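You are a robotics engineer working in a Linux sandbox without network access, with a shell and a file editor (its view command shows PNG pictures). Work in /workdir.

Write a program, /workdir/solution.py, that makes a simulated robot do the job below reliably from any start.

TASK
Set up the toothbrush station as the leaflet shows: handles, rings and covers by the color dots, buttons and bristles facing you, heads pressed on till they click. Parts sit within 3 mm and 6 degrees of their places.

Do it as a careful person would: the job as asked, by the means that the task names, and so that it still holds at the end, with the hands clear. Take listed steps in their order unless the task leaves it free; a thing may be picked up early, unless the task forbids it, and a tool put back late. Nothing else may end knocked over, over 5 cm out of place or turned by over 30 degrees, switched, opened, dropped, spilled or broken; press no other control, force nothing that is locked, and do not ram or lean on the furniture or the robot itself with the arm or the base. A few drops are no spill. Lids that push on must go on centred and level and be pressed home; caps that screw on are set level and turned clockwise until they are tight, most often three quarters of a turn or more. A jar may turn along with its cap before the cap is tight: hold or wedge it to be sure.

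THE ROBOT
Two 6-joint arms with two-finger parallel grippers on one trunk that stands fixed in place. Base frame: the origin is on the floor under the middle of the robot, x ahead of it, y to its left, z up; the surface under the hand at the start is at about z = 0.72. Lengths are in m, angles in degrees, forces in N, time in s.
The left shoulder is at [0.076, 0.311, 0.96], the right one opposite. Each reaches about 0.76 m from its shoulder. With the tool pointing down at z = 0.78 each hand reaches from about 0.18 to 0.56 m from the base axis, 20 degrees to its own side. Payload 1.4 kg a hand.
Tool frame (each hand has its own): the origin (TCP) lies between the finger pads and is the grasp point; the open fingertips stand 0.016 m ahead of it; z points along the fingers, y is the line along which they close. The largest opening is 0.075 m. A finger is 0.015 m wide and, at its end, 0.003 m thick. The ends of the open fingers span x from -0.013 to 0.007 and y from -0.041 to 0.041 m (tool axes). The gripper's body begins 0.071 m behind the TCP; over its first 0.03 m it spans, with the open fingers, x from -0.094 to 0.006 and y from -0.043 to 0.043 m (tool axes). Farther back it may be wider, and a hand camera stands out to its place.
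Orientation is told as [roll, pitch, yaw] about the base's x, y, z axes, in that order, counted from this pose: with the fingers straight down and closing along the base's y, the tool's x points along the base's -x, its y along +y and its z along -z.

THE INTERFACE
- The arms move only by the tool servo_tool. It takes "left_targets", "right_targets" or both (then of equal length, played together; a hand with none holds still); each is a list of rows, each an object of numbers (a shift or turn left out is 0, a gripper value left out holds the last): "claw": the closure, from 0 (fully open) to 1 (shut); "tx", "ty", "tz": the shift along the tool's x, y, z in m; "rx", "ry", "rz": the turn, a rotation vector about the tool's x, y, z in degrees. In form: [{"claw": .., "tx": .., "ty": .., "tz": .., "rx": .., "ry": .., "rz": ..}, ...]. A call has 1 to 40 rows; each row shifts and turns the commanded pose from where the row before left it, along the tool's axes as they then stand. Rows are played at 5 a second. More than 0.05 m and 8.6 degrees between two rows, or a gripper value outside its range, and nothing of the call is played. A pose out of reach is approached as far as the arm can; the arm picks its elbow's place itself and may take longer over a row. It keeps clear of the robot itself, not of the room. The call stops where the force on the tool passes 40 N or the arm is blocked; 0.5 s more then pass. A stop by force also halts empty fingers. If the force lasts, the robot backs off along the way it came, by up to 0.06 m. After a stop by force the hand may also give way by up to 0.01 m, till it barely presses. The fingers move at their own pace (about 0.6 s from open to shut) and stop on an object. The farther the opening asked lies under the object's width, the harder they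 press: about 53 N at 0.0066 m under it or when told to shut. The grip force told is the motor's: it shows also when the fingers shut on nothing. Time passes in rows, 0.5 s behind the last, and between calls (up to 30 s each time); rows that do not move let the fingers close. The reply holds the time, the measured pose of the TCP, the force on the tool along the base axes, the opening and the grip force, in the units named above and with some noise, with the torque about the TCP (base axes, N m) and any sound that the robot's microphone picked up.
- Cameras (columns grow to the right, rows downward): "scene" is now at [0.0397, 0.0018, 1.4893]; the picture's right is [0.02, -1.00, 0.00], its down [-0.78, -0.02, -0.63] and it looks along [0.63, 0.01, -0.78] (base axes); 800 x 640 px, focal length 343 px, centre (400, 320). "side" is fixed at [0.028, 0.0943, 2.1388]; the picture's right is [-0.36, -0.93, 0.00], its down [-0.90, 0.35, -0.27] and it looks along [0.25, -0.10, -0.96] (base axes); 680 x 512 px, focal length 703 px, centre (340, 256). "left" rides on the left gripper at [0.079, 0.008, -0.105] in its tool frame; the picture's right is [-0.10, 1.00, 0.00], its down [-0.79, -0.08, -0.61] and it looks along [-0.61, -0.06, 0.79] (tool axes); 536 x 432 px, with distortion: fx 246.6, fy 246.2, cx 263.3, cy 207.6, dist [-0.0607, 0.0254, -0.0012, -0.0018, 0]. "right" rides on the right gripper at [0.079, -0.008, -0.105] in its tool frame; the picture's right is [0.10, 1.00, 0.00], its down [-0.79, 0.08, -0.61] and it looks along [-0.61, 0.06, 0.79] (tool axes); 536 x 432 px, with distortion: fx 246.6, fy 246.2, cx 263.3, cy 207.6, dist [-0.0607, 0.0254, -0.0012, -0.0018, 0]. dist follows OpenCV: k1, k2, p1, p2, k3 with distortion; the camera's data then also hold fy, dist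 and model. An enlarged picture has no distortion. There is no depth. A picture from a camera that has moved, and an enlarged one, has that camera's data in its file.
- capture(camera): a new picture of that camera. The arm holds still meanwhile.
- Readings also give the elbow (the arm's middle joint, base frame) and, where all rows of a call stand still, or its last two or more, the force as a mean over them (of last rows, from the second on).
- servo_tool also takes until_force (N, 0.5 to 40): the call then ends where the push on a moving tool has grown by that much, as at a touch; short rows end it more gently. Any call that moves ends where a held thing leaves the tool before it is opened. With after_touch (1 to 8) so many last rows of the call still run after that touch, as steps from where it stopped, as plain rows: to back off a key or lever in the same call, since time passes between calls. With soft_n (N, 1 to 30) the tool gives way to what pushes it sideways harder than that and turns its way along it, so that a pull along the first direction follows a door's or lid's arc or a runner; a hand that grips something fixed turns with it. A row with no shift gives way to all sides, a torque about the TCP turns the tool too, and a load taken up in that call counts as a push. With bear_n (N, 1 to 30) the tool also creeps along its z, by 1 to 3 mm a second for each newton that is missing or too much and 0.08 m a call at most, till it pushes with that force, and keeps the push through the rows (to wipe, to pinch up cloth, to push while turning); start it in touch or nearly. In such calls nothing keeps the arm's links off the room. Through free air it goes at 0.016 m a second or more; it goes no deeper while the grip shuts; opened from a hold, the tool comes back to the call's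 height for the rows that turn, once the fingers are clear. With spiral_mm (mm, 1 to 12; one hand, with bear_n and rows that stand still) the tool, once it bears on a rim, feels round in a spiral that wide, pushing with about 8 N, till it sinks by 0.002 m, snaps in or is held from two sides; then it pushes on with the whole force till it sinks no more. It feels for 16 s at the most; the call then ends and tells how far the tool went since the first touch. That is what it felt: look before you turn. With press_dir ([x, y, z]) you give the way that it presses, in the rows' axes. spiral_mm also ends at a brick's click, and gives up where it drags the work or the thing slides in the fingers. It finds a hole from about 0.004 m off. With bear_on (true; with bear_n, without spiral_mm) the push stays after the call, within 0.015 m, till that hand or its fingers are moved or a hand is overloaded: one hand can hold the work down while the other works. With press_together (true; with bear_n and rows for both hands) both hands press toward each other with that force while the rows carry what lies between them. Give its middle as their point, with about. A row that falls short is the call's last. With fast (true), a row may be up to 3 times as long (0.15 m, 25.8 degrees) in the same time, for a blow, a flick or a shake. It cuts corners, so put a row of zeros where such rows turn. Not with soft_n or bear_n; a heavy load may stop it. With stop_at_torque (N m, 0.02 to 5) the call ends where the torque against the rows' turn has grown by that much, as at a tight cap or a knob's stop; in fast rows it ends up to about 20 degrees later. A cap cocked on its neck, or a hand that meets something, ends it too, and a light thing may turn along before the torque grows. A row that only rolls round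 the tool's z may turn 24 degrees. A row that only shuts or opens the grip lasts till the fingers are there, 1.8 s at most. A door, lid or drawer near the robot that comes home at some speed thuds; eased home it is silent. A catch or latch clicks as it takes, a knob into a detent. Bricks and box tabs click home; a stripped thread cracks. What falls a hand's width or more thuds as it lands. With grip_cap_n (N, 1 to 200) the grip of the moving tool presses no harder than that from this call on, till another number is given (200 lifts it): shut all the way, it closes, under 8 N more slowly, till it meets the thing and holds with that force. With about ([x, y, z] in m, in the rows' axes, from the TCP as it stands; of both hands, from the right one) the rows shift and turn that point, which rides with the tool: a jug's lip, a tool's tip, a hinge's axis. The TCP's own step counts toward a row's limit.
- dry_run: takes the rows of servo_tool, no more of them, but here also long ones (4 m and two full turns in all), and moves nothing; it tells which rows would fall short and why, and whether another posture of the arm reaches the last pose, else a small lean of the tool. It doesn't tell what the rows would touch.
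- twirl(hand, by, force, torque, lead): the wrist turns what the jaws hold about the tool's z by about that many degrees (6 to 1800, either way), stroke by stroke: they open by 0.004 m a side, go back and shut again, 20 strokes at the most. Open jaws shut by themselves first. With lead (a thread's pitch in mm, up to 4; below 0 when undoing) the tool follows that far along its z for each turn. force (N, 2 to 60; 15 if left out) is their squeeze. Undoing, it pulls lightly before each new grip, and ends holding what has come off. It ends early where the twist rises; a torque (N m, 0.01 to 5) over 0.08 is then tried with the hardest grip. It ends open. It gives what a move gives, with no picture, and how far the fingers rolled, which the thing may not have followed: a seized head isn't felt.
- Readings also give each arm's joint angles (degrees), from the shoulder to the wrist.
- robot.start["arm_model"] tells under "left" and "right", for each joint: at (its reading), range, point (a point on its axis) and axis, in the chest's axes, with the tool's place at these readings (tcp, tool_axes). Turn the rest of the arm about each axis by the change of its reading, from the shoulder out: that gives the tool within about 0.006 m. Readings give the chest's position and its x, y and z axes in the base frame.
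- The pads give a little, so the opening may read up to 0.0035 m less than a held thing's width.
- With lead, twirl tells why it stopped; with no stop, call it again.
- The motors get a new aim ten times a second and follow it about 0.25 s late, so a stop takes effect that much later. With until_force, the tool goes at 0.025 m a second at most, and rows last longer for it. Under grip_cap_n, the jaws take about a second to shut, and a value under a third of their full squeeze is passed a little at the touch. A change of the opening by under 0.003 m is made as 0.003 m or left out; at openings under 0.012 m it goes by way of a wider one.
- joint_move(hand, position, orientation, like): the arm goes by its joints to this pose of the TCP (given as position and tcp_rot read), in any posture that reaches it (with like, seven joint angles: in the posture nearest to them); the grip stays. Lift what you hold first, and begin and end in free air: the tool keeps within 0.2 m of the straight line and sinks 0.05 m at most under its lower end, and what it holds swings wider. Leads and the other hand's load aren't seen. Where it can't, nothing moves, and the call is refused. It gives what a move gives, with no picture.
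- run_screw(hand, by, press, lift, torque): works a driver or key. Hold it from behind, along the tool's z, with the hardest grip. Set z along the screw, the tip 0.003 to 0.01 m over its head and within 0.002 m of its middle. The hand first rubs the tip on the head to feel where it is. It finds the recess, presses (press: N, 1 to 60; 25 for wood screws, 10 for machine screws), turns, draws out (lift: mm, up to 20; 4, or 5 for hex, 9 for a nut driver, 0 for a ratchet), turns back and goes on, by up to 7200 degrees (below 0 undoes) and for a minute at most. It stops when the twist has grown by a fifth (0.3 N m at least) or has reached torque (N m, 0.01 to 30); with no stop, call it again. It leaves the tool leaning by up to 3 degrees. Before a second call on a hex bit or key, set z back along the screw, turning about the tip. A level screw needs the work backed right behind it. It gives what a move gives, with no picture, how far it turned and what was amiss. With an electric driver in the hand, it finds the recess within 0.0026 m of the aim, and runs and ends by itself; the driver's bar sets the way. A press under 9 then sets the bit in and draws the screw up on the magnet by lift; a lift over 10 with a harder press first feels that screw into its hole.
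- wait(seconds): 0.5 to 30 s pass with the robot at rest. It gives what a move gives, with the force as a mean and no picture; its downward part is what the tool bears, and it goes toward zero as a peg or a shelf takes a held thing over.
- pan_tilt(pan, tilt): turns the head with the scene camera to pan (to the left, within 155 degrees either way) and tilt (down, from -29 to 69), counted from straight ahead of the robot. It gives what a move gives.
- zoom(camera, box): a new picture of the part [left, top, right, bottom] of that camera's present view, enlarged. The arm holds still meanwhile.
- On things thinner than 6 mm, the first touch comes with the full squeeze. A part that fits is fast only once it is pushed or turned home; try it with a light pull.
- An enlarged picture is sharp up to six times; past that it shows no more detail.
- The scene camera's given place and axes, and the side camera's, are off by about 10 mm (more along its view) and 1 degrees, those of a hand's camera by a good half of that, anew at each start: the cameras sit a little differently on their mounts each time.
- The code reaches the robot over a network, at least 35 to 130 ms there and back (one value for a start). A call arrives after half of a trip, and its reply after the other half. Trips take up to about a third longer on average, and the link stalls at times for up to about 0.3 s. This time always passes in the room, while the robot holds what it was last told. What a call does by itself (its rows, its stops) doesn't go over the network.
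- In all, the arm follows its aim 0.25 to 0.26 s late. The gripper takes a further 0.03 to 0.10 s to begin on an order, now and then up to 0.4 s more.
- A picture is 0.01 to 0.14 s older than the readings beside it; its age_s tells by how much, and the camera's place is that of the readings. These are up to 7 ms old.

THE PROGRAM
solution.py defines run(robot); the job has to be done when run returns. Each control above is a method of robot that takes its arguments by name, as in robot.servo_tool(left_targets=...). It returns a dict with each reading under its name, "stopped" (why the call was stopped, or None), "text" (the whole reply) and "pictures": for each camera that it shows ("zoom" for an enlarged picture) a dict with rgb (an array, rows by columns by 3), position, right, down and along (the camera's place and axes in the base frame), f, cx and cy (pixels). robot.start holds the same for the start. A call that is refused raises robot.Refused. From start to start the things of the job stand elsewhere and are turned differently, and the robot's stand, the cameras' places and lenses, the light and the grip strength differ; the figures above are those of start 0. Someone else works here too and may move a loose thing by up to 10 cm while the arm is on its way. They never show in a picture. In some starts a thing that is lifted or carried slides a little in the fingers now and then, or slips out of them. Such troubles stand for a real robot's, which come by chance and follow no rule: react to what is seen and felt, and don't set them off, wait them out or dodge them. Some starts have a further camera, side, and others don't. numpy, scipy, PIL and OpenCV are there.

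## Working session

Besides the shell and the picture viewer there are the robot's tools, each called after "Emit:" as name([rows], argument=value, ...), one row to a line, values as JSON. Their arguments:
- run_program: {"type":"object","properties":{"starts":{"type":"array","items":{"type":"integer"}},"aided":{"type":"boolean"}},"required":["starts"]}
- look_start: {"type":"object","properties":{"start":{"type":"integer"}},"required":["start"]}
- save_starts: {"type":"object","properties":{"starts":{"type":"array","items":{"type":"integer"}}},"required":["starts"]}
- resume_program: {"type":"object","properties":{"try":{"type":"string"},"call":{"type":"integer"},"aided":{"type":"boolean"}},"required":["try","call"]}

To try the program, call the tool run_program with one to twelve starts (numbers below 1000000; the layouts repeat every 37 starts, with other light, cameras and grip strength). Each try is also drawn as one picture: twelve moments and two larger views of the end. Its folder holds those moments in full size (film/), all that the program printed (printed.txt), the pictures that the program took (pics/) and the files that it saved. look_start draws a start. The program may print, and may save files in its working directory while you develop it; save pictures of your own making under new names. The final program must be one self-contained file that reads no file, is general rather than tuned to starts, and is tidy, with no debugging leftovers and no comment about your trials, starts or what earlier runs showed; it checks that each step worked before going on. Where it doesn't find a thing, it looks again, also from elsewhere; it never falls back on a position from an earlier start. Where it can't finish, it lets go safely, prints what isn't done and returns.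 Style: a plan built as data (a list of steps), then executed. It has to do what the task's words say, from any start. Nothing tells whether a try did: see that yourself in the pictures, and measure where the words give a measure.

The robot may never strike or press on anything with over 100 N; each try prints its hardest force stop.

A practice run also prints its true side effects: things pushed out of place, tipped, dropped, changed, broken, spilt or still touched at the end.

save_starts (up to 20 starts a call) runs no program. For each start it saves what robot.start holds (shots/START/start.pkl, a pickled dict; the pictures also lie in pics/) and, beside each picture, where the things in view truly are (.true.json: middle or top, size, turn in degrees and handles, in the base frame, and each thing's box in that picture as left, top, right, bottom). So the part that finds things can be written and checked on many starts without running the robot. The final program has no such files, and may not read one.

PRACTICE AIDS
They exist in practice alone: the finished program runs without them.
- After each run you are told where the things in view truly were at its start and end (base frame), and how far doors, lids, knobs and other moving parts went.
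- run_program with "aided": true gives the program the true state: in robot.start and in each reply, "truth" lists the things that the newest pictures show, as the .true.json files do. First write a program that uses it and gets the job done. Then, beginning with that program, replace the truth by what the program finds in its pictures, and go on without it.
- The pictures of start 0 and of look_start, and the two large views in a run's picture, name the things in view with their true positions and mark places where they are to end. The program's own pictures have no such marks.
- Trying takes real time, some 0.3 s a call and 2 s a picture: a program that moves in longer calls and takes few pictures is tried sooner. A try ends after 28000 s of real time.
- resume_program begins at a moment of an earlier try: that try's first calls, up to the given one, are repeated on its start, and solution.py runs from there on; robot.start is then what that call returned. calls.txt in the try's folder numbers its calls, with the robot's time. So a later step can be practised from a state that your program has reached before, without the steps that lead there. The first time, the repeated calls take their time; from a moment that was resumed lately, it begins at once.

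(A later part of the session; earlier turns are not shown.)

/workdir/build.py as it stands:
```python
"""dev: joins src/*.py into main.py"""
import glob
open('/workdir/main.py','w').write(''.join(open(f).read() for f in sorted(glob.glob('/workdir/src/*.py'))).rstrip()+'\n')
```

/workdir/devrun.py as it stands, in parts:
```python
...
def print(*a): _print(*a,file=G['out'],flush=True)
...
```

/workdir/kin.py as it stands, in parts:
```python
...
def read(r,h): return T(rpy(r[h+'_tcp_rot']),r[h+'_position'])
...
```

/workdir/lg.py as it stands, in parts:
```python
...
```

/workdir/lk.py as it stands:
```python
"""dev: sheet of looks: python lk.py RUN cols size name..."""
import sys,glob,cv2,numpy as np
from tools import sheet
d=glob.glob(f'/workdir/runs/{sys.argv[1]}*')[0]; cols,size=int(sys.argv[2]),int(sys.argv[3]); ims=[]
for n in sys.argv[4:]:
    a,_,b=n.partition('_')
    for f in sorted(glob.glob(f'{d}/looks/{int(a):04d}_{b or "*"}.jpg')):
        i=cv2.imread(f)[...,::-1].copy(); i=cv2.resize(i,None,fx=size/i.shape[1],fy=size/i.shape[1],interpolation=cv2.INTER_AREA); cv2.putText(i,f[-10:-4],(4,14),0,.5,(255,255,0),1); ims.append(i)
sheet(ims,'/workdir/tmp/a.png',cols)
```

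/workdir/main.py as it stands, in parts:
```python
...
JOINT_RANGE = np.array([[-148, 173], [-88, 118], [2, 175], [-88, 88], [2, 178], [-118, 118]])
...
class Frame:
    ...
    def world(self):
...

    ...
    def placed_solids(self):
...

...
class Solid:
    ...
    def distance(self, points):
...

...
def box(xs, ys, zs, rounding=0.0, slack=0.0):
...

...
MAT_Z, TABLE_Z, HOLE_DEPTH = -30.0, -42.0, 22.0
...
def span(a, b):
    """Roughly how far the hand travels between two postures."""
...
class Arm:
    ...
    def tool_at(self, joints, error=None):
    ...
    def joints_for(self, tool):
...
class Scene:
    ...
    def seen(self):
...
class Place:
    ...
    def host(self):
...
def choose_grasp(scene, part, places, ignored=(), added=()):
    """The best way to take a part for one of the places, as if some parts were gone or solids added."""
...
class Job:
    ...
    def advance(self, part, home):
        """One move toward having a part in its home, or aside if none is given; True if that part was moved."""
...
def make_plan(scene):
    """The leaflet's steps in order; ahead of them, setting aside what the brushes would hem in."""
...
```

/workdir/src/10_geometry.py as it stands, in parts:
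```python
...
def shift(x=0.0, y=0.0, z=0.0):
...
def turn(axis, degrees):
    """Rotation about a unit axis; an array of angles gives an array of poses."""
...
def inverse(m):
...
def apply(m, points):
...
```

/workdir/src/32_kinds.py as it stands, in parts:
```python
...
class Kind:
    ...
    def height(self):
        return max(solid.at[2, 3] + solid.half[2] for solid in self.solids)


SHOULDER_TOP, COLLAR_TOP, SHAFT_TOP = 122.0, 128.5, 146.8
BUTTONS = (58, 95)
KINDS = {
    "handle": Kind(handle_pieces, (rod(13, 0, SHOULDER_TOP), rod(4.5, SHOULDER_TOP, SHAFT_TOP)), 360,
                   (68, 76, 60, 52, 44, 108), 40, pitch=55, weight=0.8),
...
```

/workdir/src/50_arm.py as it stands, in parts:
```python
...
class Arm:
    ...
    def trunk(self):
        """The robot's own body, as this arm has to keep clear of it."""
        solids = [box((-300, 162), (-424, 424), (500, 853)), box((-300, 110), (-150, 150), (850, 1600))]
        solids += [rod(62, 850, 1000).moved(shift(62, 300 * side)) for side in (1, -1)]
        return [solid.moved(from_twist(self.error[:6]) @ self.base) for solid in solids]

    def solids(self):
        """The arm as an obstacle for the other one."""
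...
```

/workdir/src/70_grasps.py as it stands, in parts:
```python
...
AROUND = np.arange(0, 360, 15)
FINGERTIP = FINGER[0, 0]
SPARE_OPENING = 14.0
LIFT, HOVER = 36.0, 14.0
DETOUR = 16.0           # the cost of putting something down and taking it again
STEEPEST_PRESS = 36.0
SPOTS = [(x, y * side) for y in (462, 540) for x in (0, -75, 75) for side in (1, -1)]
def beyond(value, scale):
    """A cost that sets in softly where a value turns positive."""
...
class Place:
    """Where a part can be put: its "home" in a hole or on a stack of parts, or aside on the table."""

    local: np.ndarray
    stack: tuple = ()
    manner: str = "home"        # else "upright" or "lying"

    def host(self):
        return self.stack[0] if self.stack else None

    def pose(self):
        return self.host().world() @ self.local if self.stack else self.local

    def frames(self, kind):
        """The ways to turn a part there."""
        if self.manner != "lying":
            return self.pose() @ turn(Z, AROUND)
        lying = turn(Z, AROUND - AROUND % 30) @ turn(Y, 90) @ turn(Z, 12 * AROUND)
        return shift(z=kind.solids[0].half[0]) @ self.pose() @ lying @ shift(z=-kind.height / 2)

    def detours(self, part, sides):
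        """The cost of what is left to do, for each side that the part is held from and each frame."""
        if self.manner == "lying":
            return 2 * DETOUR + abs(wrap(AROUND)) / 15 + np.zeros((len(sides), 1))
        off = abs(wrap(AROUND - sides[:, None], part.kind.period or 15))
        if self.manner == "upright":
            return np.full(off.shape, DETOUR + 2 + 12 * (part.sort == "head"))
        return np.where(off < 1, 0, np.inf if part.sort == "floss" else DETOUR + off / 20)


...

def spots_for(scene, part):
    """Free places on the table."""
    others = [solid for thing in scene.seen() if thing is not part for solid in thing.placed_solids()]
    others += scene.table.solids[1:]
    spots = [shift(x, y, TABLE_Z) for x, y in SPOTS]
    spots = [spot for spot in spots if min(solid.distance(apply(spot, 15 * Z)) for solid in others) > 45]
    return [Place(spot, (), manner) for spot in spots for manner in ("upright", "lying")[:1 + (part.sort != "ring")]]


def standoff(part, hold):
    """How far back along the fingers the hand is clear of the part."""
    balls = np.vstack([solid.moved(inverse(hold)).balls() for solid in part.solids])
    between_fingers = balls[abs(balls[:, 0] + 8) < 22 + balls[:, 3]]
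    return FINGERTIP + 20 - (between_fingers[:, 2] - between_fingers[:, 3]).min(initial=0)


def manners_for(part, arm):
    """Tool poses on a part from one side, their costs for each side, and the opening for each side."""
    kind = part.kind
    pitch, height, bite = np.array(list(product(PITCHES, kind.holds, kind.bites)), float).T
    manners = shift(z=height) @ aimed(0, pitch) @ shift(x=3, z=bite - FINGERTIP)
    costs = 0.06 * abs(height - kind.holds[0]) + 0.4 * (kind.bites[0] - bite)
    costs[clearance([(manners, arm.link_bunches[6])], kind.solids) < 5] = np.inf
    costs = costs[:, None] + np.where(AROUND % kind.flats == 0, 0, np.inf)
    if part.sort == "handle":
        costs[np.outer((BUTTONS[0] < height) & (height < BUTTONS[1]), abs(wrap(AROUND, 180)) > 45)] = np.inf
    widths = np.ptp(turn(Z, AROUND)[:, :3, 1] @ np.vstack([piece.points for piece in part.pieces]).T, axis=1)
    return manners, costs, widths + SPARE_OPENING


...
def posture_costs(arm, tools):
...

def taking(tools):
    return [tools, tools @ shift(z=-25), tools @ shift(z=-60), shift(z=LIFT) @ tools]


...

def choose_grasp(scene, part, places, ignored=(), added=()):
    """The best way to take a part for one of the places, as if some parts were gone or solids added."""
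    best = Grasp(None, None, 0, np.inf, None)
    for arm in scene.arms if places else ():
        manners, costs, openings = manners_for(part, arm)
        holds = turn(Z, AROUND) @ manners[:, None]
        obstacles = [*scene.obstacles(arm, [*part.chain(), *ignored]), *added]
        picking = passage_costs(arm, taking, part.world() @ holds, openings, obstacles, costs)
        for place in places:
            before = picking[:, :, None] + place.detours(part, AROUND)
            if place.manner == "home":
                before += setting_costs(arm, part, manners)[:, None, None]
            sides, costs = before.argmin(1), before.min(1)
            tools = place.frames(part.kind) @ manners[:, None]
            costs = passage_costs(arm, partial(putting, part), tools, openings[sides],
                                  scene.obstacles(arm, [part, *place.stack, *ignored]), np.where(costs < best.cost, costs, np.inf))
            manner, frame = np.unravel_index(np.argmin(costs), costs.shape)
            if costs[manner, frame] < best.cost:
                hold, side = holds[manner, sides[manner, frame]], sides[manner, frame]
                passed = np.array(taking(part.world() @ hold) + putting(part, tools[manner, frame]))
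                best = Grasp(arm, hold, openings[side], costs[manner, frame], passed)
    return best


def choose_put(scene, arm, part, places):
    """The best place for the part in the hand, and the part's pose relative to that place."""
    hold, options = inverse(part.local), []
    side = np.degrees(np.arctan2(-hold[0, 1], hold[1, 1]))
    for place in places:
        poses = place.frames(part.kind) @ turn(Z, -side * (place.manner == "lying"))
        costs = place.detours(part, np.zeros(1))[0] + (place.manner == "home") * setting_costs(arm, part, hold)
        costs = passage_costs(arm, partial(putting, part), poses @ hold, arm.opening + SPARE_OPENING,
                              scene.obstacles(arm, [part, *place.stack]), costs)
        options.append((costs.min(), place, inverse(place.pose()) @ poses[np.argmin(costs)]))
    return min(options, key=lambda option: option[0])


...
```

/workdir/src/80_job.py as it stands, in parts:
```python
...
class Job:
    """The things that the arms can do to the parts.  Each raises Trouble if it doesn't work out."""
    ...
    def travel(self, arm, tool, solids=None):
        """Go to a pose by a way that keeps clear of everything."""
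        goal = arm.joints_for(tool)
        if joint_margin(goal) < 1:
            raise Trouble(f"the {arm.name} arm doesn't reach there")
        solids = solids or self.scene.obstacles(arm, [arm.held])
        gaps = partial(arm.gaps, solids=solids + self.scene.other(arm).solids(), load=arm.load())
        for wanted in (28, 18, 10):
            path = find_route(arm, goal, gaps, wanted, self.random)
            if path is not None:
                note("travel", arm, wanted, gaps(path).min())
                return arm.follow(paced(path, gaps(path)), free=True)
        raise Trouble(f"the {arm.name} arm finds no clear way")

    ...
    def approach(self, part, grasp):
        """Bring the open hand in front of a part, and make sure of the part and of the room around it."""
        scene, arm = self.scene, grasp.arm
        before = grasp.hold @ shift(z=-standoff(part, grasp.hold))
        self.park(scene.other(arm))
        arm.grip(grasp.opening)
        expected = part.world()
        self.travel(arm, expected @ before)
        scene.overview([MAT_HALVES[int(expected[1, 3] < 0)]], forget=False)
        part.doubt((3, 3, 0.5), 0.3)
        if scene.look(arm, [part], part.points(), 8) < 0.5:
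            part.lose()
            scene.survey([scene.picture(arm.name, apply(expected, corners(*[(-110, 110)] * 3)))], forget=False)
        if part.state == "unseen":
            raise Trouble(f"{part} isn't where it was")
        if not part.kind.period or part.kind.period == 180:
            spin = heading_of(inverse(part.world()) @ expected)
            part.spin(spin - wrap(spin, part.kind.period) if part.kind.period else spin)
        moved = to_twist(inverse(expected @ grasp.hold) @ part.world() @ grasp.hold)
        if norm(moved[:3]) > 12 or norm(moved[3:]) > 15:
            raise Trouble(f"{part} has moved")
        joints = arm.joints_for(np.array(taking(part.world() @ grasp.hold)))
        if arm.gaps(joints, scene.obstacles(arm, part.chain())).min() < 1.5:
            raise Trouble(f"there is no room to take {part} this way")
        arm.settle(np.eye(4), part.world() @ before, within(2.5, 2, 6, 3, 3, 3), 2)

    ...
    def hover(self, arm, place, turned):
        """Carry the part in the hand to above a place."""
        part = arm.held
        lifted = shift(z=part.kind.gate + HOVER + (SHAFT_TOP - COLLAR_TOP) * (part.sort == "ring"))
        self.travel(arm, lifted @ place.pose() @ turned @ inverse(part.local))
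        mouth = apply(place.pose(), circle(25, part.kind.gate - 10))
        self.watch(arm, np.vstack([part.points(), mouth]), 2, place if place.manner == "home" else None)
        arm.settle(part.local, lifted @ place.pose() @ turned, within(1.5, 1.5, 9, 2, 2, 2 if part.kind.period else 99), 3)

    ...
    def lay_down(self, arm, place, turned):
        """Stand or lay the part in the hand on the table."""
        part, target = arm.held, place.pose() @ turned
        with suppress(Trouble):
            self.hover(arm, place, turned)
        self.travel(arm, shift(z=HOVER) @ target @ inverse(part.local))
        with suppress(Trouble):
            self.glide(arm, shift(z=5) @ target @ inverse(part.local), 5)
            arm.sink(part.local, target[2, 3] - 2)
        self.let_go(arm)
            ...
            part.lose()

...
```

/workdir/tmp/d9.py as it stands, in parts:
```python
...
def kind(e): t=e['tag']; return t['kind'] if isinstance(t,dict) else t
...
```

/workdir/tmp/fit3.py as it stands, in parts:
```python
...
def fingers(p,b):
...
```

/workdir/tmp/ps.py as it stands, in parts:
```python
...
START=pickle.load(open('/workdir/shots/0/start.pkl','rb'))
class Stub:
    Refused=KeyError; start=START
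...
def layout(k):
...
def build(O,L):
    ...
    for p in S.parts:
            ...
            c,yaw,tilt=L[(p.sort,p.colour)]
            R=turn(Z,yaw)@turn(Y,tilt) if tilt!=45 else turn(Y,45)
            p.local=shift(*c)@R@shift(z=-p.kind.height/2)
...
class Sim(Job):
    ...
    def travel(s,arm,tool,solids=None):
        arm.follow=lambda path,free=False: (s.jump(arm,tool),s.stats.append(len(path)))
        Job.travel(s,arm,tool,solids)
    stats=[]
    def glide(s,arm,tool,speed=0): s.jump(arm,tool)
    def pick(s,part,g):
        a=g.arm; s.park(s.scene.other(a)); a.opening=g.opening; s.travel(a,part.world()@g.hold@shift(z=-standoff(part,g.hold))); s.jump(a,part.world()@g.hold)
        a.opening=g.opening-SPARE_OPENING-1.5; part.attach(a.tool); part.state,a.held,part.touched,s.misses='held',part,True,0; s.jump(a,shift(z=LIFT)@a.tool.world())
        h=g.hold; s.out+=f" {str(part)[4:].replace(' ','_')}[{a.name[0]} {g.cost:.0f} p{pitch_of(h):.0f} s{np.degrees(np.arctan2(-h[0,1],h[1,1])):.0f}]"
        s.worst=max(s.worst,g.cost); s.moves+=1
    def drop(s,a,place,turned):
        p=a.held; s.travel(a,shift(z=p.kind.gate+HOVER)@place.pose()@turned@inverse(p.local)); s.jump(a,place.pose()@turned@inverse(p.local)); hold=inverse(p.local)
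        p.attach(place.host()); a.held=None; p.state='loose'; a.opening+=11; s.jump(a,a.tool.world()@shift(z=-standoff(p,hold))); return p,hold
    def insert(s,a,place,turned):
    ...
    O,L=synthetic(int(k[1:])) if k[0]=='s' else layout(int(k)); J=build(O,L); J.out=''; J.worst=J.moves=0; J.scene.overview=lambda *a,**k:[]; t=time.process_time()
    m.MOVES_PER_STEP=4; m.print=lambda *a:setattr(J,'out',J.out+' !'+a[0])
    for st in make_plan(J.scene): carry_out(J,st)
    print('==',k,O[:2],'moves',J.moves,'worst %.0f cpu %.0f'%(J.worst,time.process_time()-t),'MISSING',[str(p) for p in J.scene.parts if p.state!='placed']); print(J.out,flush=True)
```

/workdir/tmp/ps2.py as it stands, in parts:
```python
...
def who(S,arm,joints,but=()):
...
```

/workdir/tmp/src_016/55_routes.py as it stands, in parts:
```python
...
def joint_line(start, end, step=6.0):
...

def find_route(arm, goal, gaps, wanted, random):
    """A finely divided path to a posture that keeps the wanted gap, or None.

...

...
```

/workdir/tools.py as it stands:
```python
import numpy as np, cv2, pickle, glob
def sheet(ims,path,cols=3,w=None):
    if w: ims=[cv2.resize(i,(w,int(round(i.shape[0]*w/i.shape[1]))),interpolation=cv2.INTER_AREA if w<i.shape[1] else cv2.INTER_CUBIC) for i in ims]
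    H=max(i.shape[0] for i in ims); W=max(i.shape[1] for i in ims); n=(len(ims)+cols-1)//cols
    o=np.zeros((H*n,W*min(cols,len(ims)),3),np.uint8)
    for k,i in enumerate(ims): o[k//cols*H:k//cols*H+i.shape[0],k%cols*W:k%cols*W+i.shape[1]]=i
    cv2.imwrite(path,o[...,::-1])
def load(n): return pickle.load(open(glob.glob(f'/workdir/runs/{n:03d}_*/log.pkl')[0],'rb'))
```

View /workdir/tmp/a.png

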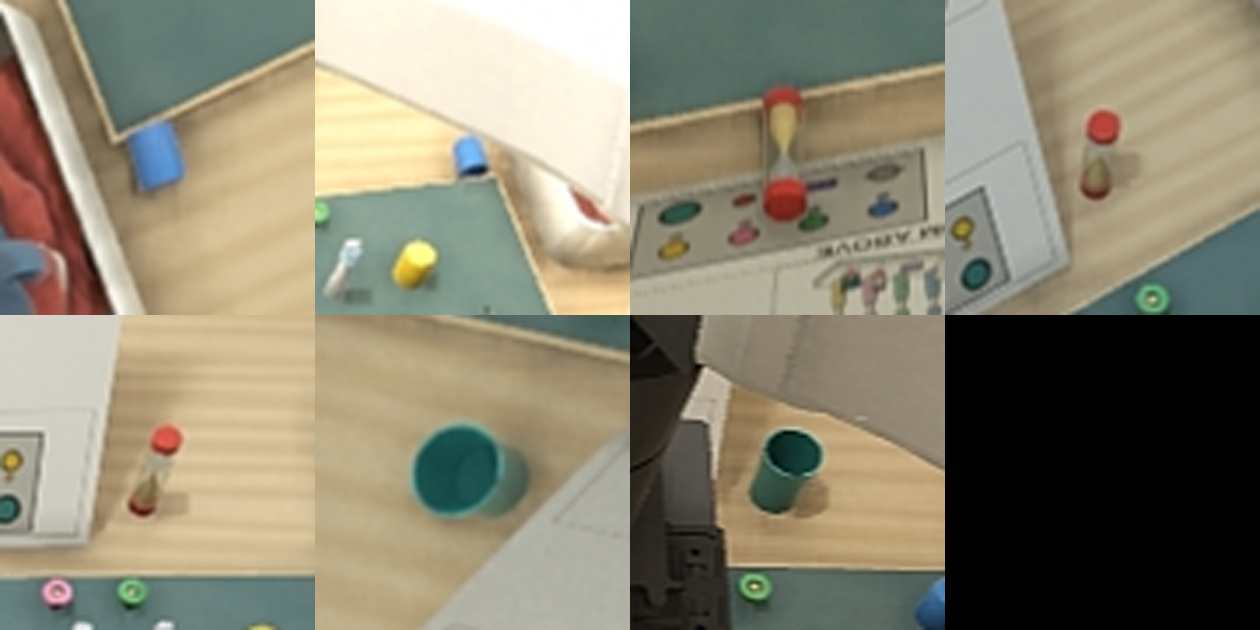

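```bash
cd /workdir && python - <<'E'
def sub(path,a,b):
    s=open(path).read(); assert s.count(a)==1,(path,a,s.count(a)); open(path,'w').write(s.replace(a,b))
s=open('src/55_routes.py').read()
s=s[:s.index('def find_route')]+'''def clear_stretches(starts, ends, is_clear):
    """Each straight line between postures as far as it is clear, and whether that is all of it."""
    lines = [joint_line(start, end) for start, end in zip(starts, ends)]
    flags = np.split(is_clear(np.vstack(lines)), np.cumsum([len(line) for line in lines])[:-1])
    return [line[:np.argmin(np.r_[clear, False])] for line, clear in zip(lines, flags)], np.array([clear.all() for clear in flags])


def branch_out(arm, tree, is_clear, random, count=40):
    """Add ways to a tree of ways: from their tips mostly upward and back along the fingers."""
    ways = [tree[index] for index in random.integers(len(tree), size=count)]
    tips = np.array([way[-1] for way in ways])
    up, back = random.uniform(0, 1, (2, count)) ** 2 * 160
    aside = random.normal(0, 1, (2, count)) * random.uniform(0, 70, count)
    targets = arm.joints_for(shift(*aside, up) @ arm.tool_at(tips) @ shift(z=-back))
    targets = np.where(np.isnan(targets), tips, targets) + random.normal(0, 12, (count, 6)) * (random.uniform(size=(count, 1)) < 0.3)
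    stretches, _ = clear_stretches(tips, np.clip(targets, JOINT_RANGE[:, 0] + 3, JOINT_RANGE[:, 1] - 3), is_clear)
    new = [way + [stretch[-2]] for way, stretch in zip(ways, stretches) if len(stretch) > 4]
    tree += new
    return new


def shortened(way, is_clear):
    """The shortest clear path through some of the corners of a way and the middles of its legs."""
    nodes = np.vstack([way[0], *(np.linspace(a, b, 3)[1:] for a, b in zip(way, way[1:]))])
    first, second = np.triu_indices(len(nodes), 1)
    usable = clear_stretches(nodes[first], nodes[second], is_clear)[1] | (second - first == 1)
    costs = np.zeros((len(nodes), len(nodes)))
    costs[first, second] = usable * (span(nodes[first], nodes[second]) + 40)
    previous, stops = dijkstra(costs, indices=0, return_predecessors=True)[1], [len(nodes) - 1]
    while stops[0]:
        stops.insert(0, previous[stops[0]])
    return np.vstack([joint_line(nodes[a], nodes[b]) for a, b in zip(stops, stops[1:])])


def find_route(arm, goal, gaps, wanted, rounds, random):
    """A finely divided path to a posture that keeps the wanted gap, or None.

    gaps rates postures.  Near its ends the path may be as tight as they are.
    """
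    ends = np.array([arm.joints, goal])
    end_gaps = gaps(ends)

    def is_clear(postures):
        away = span(postures[:, None], ends)
        return gaps(postures) >= np.minimum(wanted, (end_gaps - 1.5 + 0.12 * np.maximum(away - 20, 0)).min(1))

    if is_clear(joint_line(*ends)).all():
        return joint_line(*ends)
    trees = [[[end]] for end in ends]
    for _ in range(rounds):
        forth, back = (branch_out(arm, tree, is_clear, random) + tree[:1] for tree in trees)
        pairs = [(a, trees[1][index]) for a in forth for index in random.integers(len(trees[1]), size=1)]
        pairs += [(min(trees[0], key=lambda a: span(a[-1], b[-1])), b) for b in back]
        _, joined = clear_stretches([a[-1] for a, _ in pairs], [b[-1] for _, b in pairs], is_clear)
        ways = [np.array(a + b[::-1]) for (a, b), clear in zip(pairs, joined) if clear]
        if ways:
            return shortened(min(ways, key=lambda way: span(way[1:], way[:-1]).sum()), is_clear)
    return None


'''
open('src/55_routes.py','w').write(s)
sub('src/80_job.py','''        for wanted in (28, 18, 10):
            path = find_route(arm, goal, gaps, wanted, self.random)''','''        for wanted, rounds in ((28, 4), (18, 4), (10, 8), (5, 12)):
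            path = find_route(arm, goal, gaps, wanted, rounds, self.random)''')
g='src/70_grasps.py'
s=open(g).read()
a=s.index('def standoff'); b=s.index('def manners_for')
s=s[:a]+'''def standoff(part, holds):
    """How far back along the fingers the hand is clear of the part."""
    balls = np.vstack([solid.balls() for solid in part.solids])
    x, _, z = np.moveaxis(apply(inverse(holds), balls[:, :3]), -1, 0)
    return FINGERTIP + 8 - ((z - balls[:, 3]) * (abs(x + 8) < 22 + balls[:, 3])).min(-1)


'''+s[b:]
a=s.index('def taking'); b=s.index('def choose_grasp')
s=s[:a]+'''def taking(tools, backs):
    """Poses that the hand passes to take a part: at it, coming in, and having lifted it."""
    return [tools, tools @ shift(z=-0.5 * backs), tools @ shift(z=-backs - FIRST_LOOK), shift(z=LIFT) @ tools]


def putting(kind, tools, backs):
    return [tools, tools @ shift(z=-0.5 * backs), tools @ shift(z=-backs), shift(z=kind.hover) @ tools]


def passage_costs(arm, passage, openings, obstacles, costs):
    """Adds to the costs what it costs to have the hand at the poses of each passage."""
    costs = costs + np.where(passage[0][..., 2, 2] < 0.3, 0.0, np.inf)
    open_ = np.isfinite(costs)
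    openings = np.broadcast_to(openings, costs.shape)[open_]
    postures, own = zip(*(posture_costs(arm, tools[open_]) for tools in passage))
    own = own[0] + 0.2 * sum(own[1:])
    for joints in postures:
        live = np.isfinite(own)
        if live.any():
            gaps = arm.gaps(joints[live], obstacles, openings[live])
            own[live] += np.where(gaps > TIGHTEST, (12 / np.maximum(gaps, TIGHTEST)) ** 2, np.inf)
    costs[open_] += own
    return costs


'''+s[b:]
open(g,'w').write(s)
sub(g,'LIFT, HOVER = 36.0, 14.0\n','LIFT, FIRST_LOOK, TIGHTEST = 36.0, 10.0, 2.0\n')
sub(g,'''        holds = turn(Z, AROUND) @ manners[:, None]
''','''        holds, backs = turn(Z, AROUND) @ manners[:, None], standoff(part, manners)[:, None]
''')
sub(g,'passage_costs(arm, taking, part.world() @ holds, openings','passage_costs(arm, taking(part.world() @ holds, backs), openings')
sub(g,'passage_costs(arm, partial(putting, part), tools, openings[sides],','passage_costs(arm, putting(part.kind, tools, backs), openings[sides],')
sub(g,'''np.array(taking(part.world() @ hold) + putting(part, tools[manner, frame]))''','''np.array(taking(part.world() @ hold, backs[manner, 0]) + putting(part.kind, tools[manner, frame], backs[manner, 0]))''')
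sub(g,'passage_costs(arm, partial(putting, part), poses @ hold, arm.opening','passage_costs(arm, putting(part.kind, poses @ hold, standoff(part, hold)), arm.opening')
sub('src/32_kinds.py','''        return max(solid.at[2, 3] + solid.half[2] for solid in self.solids)
''','''        return max(solid.at[2, 3] + solid.half[2] for solid in self.solids)

    @property
    def hover(self):
        """How far over its seat it is clear of what takes it."""
        return max(self.gate, (SHAFT_TOP - self.seat) * (self.seat > 0)) + 14
''')
j='src/80_job.py'
sub(j,'shift(z=-standoff(part, grasp.hold))','shift(z=-standoff(part, grasp.hold) - FIRST_LOOK)')
sub(j,'np.array(taking(part.world() @ grasp.hold))','np.array(taking(part.world() @ grasp.hold, standoff(part, grasp.hold)))')
sub(j,'.min() < 1.5:','.min() < TIGHTEST / 2:')
sub(j,'''        lifted = shift(z=part.kind.gate + HOVER + (SHAFT_TOP - COLLAR_TOP) * (part.sort == "ring"))
''','''        lifted = shift(z=part.kind.hover)
''')
sub(j,'shift(z=HOVER) @ target','shift(z=14) @ target')
sub('tmp/ps.py','shift(z=p.kind.gate+HOVER)','shift(z=p.kind.hover)')
sub('tmp/ps.py','shift(z=-standoff(part,g.hold))','shift(z=-standoff(part,g.hold)-FIRST_LOOK)')
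sub('tmp/ps.py','''        Job.travel(s,arm,tool,solids)''','''        t=time.process_time(); Job.travel(s,arm,tool,solids); s.rt+=time.process_time()-t''')
sub('tmp/ps.py','''    stats=[]''','''    stats=[]; rt=0''')
sub('tmp/ps.py',''''worst %.0f cpu %.0f'%(J.worst,time.process_time()-t)''',''''worst %.0f cpu %.0f routes %.0f'%(J.worst,time.process_time()-t,J.rt)''')
sub('tmp/ps.py','''        h=g.hold; s.out+=f" {''','''        h=g.hold
        if g.cost>6: s.out+=f" {''')
sub('tmp/ps.py','''    m.MOVES_PER_STEP=4;''','''    m.note=lambda tag,*a: tag=='travel' and a[1]<18 and setattr(J,'out',J.out+' (route %d %.0f)'%a[1:]); m.MOVES_PER_STEP=4;''')
E
python build.py; (python tmp/ps.py 0 1 2 3 4 5 > tmp/o1.txt 2>&1 & python tmp/ps.py 6 7 8 9 10 11 > tmp/o2.txt 2>&1; wait); cat tmp/o1.txt tmp/o2.txt
```

```text
== 0 [407. -20.] moves 20 worst 13 cpu 22 routes 16 MISSING []
 pink_handle[l 13 p75 s-15] blue_handle[r 13 p75 s15] (route 10 12) floss[r 13 p30 s90]
== 1 [307. -20.] moves 24 worst 26 cpu 28 routes 16 MISSING []
 green_handle[l 24 p65 s-0]>u[ 75. 540.] yellow_handle[r 24 p70 s-0]>u[ -75. -540.] pink_handle[l 26 p70 s-0]>u[-75. 540.] pink_handle[l 7 p20 s-0] blue_handle[r 26 p70 s-0]>u[ -75. -540.] floss[r 7 p20 s90] (route 10 8) (route 10 8) tube[l 13 p10 s90] cup[r 12 p55 s-165] timer[r 7 p50 s-60]
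== 2 [357. -20.] moves 20 worst 18 cpu 32 routes 24 MISSING []
 green_handle[l 11 p70 s-15] (route 10 10) yellow_handle[r 7 p65 s-0] pink_handle[l 15 p75 s-15] (route 5 7) blue_handle[r 18 p65 s15] floss[r 11 p30 s90] tube[l 13 p10 s90] (route 10 12)
== 3 [357. -20.] moves 21 worst 19 cpu 55 routes 33 MISSING []
 green_handle[l 11 p70 s-15] yellow_handle[r 7 p65 s-0] (route 10 9) pink_handle[l 15 p75 s-15] !Working on the blue handle: the left arm finds no clear way. TROUBLE !Working on the blue handle: the left arm finds no clear way. TROUBLE (route 5 8) blue_handle[r 18 p65 s15] (route 5 5) floss[l 19 p20 s-0]>u[ 75. 540.] floss[l 9 p20 s90] tube[l 11 p20 s-90] (route 10 2) cup[l 7 p55 s75] (route 10 13) (route 10 12)
== 4 [407. -20.] moves 20 worst 16 cpu 32 routes 25 MISSING []
 pink_handle[l 13 p75 s-15] blue_handle[r 13 p75 s15] (route 10 11) pink_cover[l 16 p80 s-0] floss[r 6 p50 s180] (route 10 9)
== 5 [357.  30.] moves 22 worst 29 cpu 34 routes 24 MISSING []
 floss[l 19 p10 s180]>u[ 75. 462.] timer[r 29 p75 s-0]>u[ -75. -540.] green_handle[l 9 p65 s-0] yellow_handle[r 9 p65 s-0] pink_handle[l 17 p70 s-15] (route 5 7) blue_handle[r 23 p65 s15] (route 5 4) pink_cover[l 19 p75 s-15] floss[l 9 p20 s90] tube[l 8 p60 s-90]
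== 6 [407.  30.] moves 20 worst 13 cpu 23 routes 17 MISSING []
 pink_handle[l 13 p75 s-15] blue_handle[r 13 p75 s15] (route 10 12) tube[l 6 p60 s90]
== 7 [357. -70.] moves 24 worst 65 cpu 44 routes 29 MISSING ['the blue cover']
 floss[r 19 p10 s90]>u[   0. -540.] green_handle[l 13 p70 s-15] yellow_handle[r 8 p65 s-0] (route 10 13) pink_handle[l 25 p65 s-15] !Working on the blue handle: the left arm finds no clear way. TROUBLE (route 5 6) blue_handle[r 14 p70 s15] (route 5 6) yellow_ring[l 6 p30 s-15] blue_cover[r 65 p-70 s-165]>l[ -75. -540.] floss[r 19 p10 s90]>u[   0. -540.] floss[r 19 p10 s90]>u[   0. -540.] floss[r 19 p10 s90]>u[   0. -540.] floss[r 8 p10 s90] tube[l 7 p40 s-90] cup[l 7 p50 s-75] (route 10 11)
== 8 [407. -20.] moves 20 worst 13 cpu 28 routes 22 MISSING []
 pink_handle[l 13 p75 s-15] (route 10 10) blue_handle[r 13 p75 s15] (route 10 10) floss[r 7 p50 s-0]
== 9 [407.  30.] moves 20 worst 13 cpu 30 routes 23 MISSING []
 pink_handle[l 13 p65 s-0] blue_handle[r 13 p75 s15] (route 10 10) cup[l 6 p40 s105] (route 10 11)
== 10 [307. -70.] moves 25 worst 31 cpu 32 routes 17 MISSING []
 green_handle[l 24 p70 s-0]>u[ 75. 540.] yellow_handle[r 23 p65 s-0]>u[   0. -540.] pink_handle[l 31 p70 s-15]>u[ 75. 540.] pink_handle[l 6 p20 s-0] blue_handle[r 25 p75 s-0]>u[ -75. -540.] yellow_ring[r 12 p40 s60] floss[l 19 p20 s180]>u[ 75. 462.] floss[l 9 p20 s-90] (route 10 8) cup[r 9 p10 s105] timer[r 7 p50 s-135]
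== 11 [357. -70.] moves 21 worst 20 cpu 46 routes 37 MISSING []
 green_handle[l 13 p70 s-15] (route 10 8) yellow_handle[r 8 p65 s-0] (route 10 11) pink_handle[l 20 p65 s-15] (route 5 6) blue_handle[r 14 p70 s15] (route 5 6) pink_cover[l 16 p60 s-15] floss[l 20 p40 s-0]>u[ 75. 462.] floss[l 9 p20 s-90] tube[r 11 p20 s90] (route 10 10) (route 10 11) (route 10 12)
```

```bash
cd /workdir && python - <<'E'
def sub(path,a,b):
    s=open(path).read(); assert s.count(a)==1,(path,a,s.count(a)); open(path,'w').write(s.replace(a,b))
g='src/70_grasps.py'
sub(g,'''    manner: str = "home"        # else "upright" or "lying"
''','''    manner: str = "home"        # else "upright" or "lying"
    crowding: float = 0.0
''')
sub(g,'''            return 2 * DETOUR + abs(''','''            return 2 * DETOUR + self.crowding + abs(''')
sub(g,'''DETOUR + 2 + 12 * (part.sort == "head"))''','''DETOUR + self.crowding + 12 * (part.sort == "head"))''')
s=open(g).read()
a=s.index('def spots_for'); b=s.index('def standoff')
s=s[:a]+'''def spots_for(scene, part):
    """Free places on the table."""
    others = [solid for thing in scene.seen() if thing.state != "held" for solid in thing.placed_solids()]
    places = []
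    for x, y in SPOTS:
        room = min(solid.distance(np.array([x, y, MAT_Z])) for solid in others + scene.table.solids[1:])
        for manner in ("upright", "lying")[:1 + (part.sort != "ring")] * int(room > 45):
            places.append(Place(shift(x, y, TABLE_Z), (), manner, 1 + beyond(130 - room, 40)))
    return places


'''+s[b:]
open(g,'w').write(s)
sub(g,'DETOUR = 16.0 ','DETOUR = 14.0 ')
sub('src/50_arm.py','''box((-300, 162), (-424, 424), (500, 853))''','''box((-300, 162), (-424, 424), (500, 853), slack=-5)''')
sub('tmp/ps.py','''            R=turn(Z,yaw)@turn(Y,tilt) if tilt!=45 else turn(Y,45)''','''            R=turn(Z,yaw+FLIP)@turn(Y,tilt) if tilt!=45 else turn(Y,45)''')
sub('tmp/ps.py','''class Stub:''','''import os; FLIP=int(os.environ.get('FLIP',0))
class Stub:''')
sub('tmp/ps.py','m.MOVES_PER_STEP=4','m.MOVES_PER_STEP=5')
E
python build.py; (python tmp/ps.py 2 3 5 7 10 > tmp/o1.txt 2>&1 & FLIP=180 python tmp/ps.py 4 5 7 11 1 > tmp/o2.txt 2>&1; wait); cat tmp/o1.txt tmp/o2.txt
```

```text
== 2 [357. -20.] moves 20 worst 18 cpu 41 routes 32 MISSING []
 green_handle[l 11 p70 s-15] (route 10 10) yellow_handle[r 7 p65 s-0] (route 10 9) pink_handle[l 16 p75 s-15] (route 5 7) blue_handle[r 18 p65 s15] (route 5 6) floss[r 11 p30 s90] tube[l 13 p10 s90] (route 10 10)
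== 3 [357. -20.] moves 21 worst 18 cpu 48 routes 31 MISSING []
 green_handle[l 11 p70 s-15] yellow_handle[r 7 p65 s-0] pink_handle[l 16 p75 s-15] (route 10 12) !Working on the blue handle: the left arm finds no clear way. TROUBLE (route 5 5) blue_handle[r 18 p65 s15] (route 10 7) floss[l 16 p20 s-0]>u[ 75. 540.] floss[l 9 p20 s90] tube[l 11 p20 s-90] (route 10 1) cup[l 7 p55 s75] (route 10 10)
== 5 [357.  30.] moves 22 worst 27 cpu 46 routes 30 MISSING []
 floss[l 16 p10 s180]>u[  0. 540.] timer[r 27 p75 s-0]>u[ -75. -540.] green_handle[l 9 p65 s-0] yellow_handle[r 9 p65 s-0] pink_handle[l 17 p70 s-15] (route 5 5) blue_handle[r 23 p65 s15] !Working on the green ring: the right arm finds no clear way. TROUBLE (route 5 4) pink_cover[l 19 p75 s-15] floss[l 9 p20 s90] tube[l 9 p65 s-90] (route 10 14)
== 7 [357. -70.] moves 22 worst 63 cpu 42 routes 32 MISSING []
 floss[r 16 p10 s90]>u[ -75. -540.] green_handle[l 13 p70 s-15] yellow_handle[r 9 p65 s-0] pink_handle[l 25 p65 s-15] (route 5 6) blue_handle[r 14 p70 s15] (route 5 5) yellow_ring[l 6 p30 s-15] blue_cover[r 63 p-70 s-165]>l[   0. -462.] blue_cover[r 12 p60 s15] floss[r 8 p20 s90] tube[l 10 p50 s-90] cup[l 8 p50 s-75] (route 10 11)
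== 10 [307. -70.] moves 25 worst 28 cpu 33 routes 18 MISSING []
 green_handle[l 21 p70 s-0]>u[ 75. 540.] yellow_handle[r 20 p70 s-0]>u[ -75. -540.] pink_handle[l 28 p70 s-15]>u[ 75. 540.] pink_handle[l 6 p20 s-0] blue_handle[r 22 p75 s-0]>u[ -75. -540.] yellow_ring[r 12 p40 s60] floss[l 16 p20 s180]>u[ 75. 462.] floss[l 9 p20 s-90] (route 10 8) (route 10 8) cup[r 9 p10 s105] timer[r 7 p50 s-135]
== 4 [407. -20.] moves 20 worst 17 cpu 31 routes 25 MISSING []
 pink_handle[l 13 p75 s-15] blue_handle[r 13 p75 s15] (route 10 10) pink_cover[l 17 p90 s-15] (route 10 11) floss[r 7 p50 s-0] (route 10 9)
== 5 [357.  30.] moves 22 worst 27 cpu 46 routes 30 MISSING []
 floss[l 16 p10 s-0]>u[  0. 540.] timer[r 27 p75 s-0]>u[ -75. -540.] green_handle[l 9 p65 s-0] yellow_handle[r 9 p65 s-0] pink_handle[l 17 p70 s-15] (route 5 5) blue_handle[r 23 p65 s15] !Working on the green ring: the right arm finds no clear way. TROUBLE (route 5 4) pink_cover[l 13 p70 s-0] floss[l 9 p20 s-90] tube[l 9 p65 s90] (route 10 10)
== 7 [357. -70.] moves 25 worst 55 cpu 44 routes 32 MISSING ['the blue cover']
 floss[r 16 p10 s-90]>u[ -75. -540.] green_handle[l 13 p70 s-15] yellow_handle[r 9 p65 s-0] pink_handle[l 25 p65 s-15] (route 5 6) blue_handle[r 14 p70 s15] (route 5 5) yellow_ring[l 6 p30 s-15] blue_cover[r 55 p110 s-15]>l[   0. -462.] blue_cover[r 39 p100 s-15]>l[   0. -462.] blue_cover[r 39 p100 s-15]>l[   0. -462.] blue_cover[r 39 p100 s-15]>l[   0. -462.] blue_cover[r 39 p100 s-15]>l[   0. -462.] floss[r 8 p10 s-90] tube[l 7 p40 s90] cup[l 7 p50 s105] (route 10 12)
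== 11 [357. -70.] moves 21 worst 20 cpu 57 routes 41 MISSING []
 green_handle[l 13 p70 s-15] yellow_handle[r 9 p65 s-0] (route 10 9) pink_handle[l 20 p65 s-15] (route 10 13) (route 5 6) blue_handle[r 14 p70 s15] (route 10 15) !Working on the green ring: the right arm finds no clear way. TROUBLE (route 5 6) pink_cover[l 14 p60 s-0] floss[l 17 p40 s180]>u[ 75. 462.] floss[l 9 p20 s90] tube[r 11 p20 s-90] (route 10 10) (route 10 12) (route 10 12)
== 1 [307. -20.] moves 24 worst 23 cpu 29 routes 16 MISSING []
 green_handle[l 21 p65 s-0]>u[ 75. 540.] yellow_handle[r 21 p70 s-0]>u[ -75. -540.] pink_handle[l 23 p70 s-0]>u[-75. 540.] pink_handle[l 7 p20 s-0] blue_handle[r 23 p70 s-0]>u[ -75. -540.] floss[r 7 p20 s-90] (route 10 8) (route 10 8) tube[l 13 p10 s-90] cup[r 12 p55 s15] timer[r 7 p50 s120]
```

```bash
cd /workdir && ls runs/016_start0/film; python - <<'E'
import cv2,glob
from tools import sheet
fs=sorted(glob.glob('runs/016_start0/film/*.png'))
ims=[cv2.imread(f)[...,::-1] for f in (fs[0],fs[5])]+[cv2.imread('start0/pics/000_side.png')[...,::-1]]
sheet(ims,'tmp/a.png',3,640)
E
```

```text
00_120s.png
01_144s.png
02_160s.png
03_189s.png
04_222s.png
05_247s.png
06_293s.png
07_328s.png
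08_392s.png
09_472s.png
10_525s.png
11_585s.png
```

View /workdir/tmp/a.png

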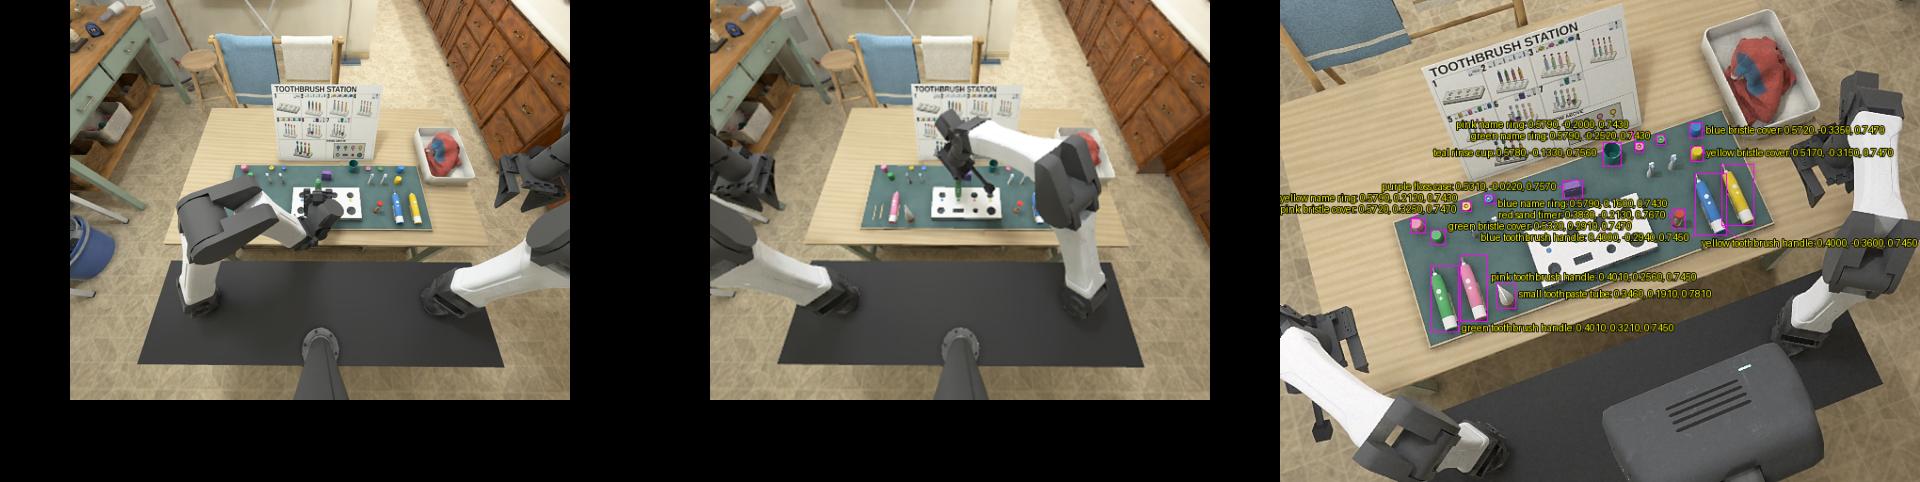

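```bash
cd /workdir && sed -i 's/box((-300, 110), (-150, 150), (850, 1600))/box((-300, 30), (-70, 70), (850, 1600))/' src/50_arm.py && python build.py && python lg.py 014 | head -12 && ls runs/014_start0/looks && cat > tmp/ps3.py <<'E'
from ps2 import *
O,L=layout(7); J=build(O,L); J.out=''; J.worst=J.moves=0; S=J.scene; S.overview=lambda *a,**k:[]
plan=make_plan(S)
for st in plan:
    if st.part.sort in('handle','ring','head'): st.part.parent,st.part.local,st.part.state=st.home.host(),st.home.local,'placed'
st=[s for s in plan if str(s.part)=='the blue cover'][0]; p=st.part
for i in range(3):
    print(p.world()[:3,3],'axis',p.world()[:3,2]*100)
    g=choose_grasp(S,p,[st.home]); print('home',g.cost)
    g=choose_grasp(S,p,[st.home]+spots_for(S,p)); print([who(S,g.arm,q,[p]) for q in g.arm.joints_for(g.tools)[[0,4]]],g.arm.joints_for(g.tools)[[0,4]])
    J.advance(p,st.home); print(J.out)
E
cd tmp; FLIP=180 python ps3.py
```

```text
 37 0s GRASP green handle left cost 6.6 pitch 70 side -0 z 73 open 43 cpu 1
 38 56s travel left 28 33.8
 40 60s look green handle 0.98/432 | tool [-2.8 0.5 1.0 -0.5 -0.4 -0.2] green handle [-0.3 1.2 -1.6 0.0 -0.0 -0.5]
       settle x2 [-3.5 -0.1 -0.4 -0.5 -0.6 -0.2] -> [0.2 -0.2 -0.2 -0.5 0.0 -0.0]
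 44 66s look green handle 0.85/417 | tool [-0.0 0.0 -0.1 -0.3 -0.0 -0.0] green handle [0.0 0.2 0.0 -0.1 0.0 -0.2]
       settle x6 [1.0 -0.2 -2.3 -0.5 -0.1 -0.1] -> [0.0 0.0 0.4 -0.5 -0.4 0.0]
 51 75s gripped green handle 23.1 37.6
 53 77s look green handle 0.89/335 | tool [0.0 0.0 0.0 0.0 0.0 0.0] green handle [-0.6 -0.7 -0.5 -0.8 -0.0 1.0]
 53 77s travel left 28 16.0
 56 85s look st 0.94/873 green handle 0.87/360 | tool [1.6 1.4 0.1 0.5 0.4 0.9] green handle [0.1 0.1 0.0 0.1 -0.0 0.1]
       settle x9 [-3.1 3.2 -0.4 0.7 0.5 -0.6] -> [-0.0 -0.3 0.7 -0.2 -0.2 -0.2]
 67 96s look st 0.92/625 green handle 0.92/195 | tool [0.1 0.9 0.2 -0.2 -0.0 0.0] green handle [-0.4 0.1 0.0 0.0 0.3 0.0]
0040_0.jpg
0044_0.jpg
0053_0.jpg
0056_0.jpg
0056_1.jpg
0067_0.jpg
0067_1.jpg
0075_0.jpg
0075_1.jpg
0081_0.jpg
0081_1.jpg
0084_0.jpg
0084_1.jpg
0091_0.jpg
0091_1.jpg
0095_0.jpg
0099_0.jpg
0107_0.jpg
0110_0.jpg
0110_1.jpg
0123_0.jpg
0123_1.jpg
0129_0.jpg
0129_1.jpg
0132_0.jpg
0132_1.jpg
[ 201. -379.  -30.] axis [100.  -9.   0.]
home inf
[[(np.float64(-1.9), 'table', 'f1'), (np.float64(-1.4), 'table', 'f-1'), (np.float64(13.0), 'mat', 'f1')], [(np.float64(8.5), 'table', 'f-1'), (np.float64(8.5), 'table', 'f1')]] [[-12.  62.  67.  29. 102. -12.]
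 [-49.  29. 130.   8.  75. -47.]]
 blue_cover[r 54 p110 s-15]>l[ -75. -462.]
[ -90. -462.  -30.] axis [100.  -0.   0.]
home 7.387003662164217
[[(np.float64(9.6), 'table', 'f-1'), (np.float64(9.6), 'table', 'f1')], [(np.float64(9.1), 'blue head', 'f-1'), (np.float64(9.1), 'blue head', 'f1')]] [[-34.  61.  80.  64. 106. -30.]
 [ 55.  11. 122.  -6. 124.  23.]]
 blue_cover[r 54 p110 s-15]>l[ -75. -462.] blue_cover[r 7 p60 s-15]
[ 30.  93. 145.] axis [ -0.   0. 100.]
home 3.325009791659392
[[(np.float64(-50.0), 'other', 'f-1'), (np.float64(-43.1), 'other', 'L6'), (np.float64(-21.1), 'other', 'L3'), (np.float64(-16.6), 'other', 'f1')], [(np.float64(-54.0), 'other', 'f-1'), (np.float64(-43.1), 'other', 'L6'), (np.float64(-15.9), 'other', 'L3'), (np.float64(-3.4), 'other', 'f1')]] [[ 42.  17.  99.  35.  96.  10.]
 [ 40.  17. 100.  34.  87.  -5.]]
 blue_cover[r 54 p110 s-15]>l[ -75. -462.] blue_cover[r 7 p60 s-15]
```

```bash
cd /workdir && python lk.py 014 3 620 40 44 53
```

```text
(no output)
```

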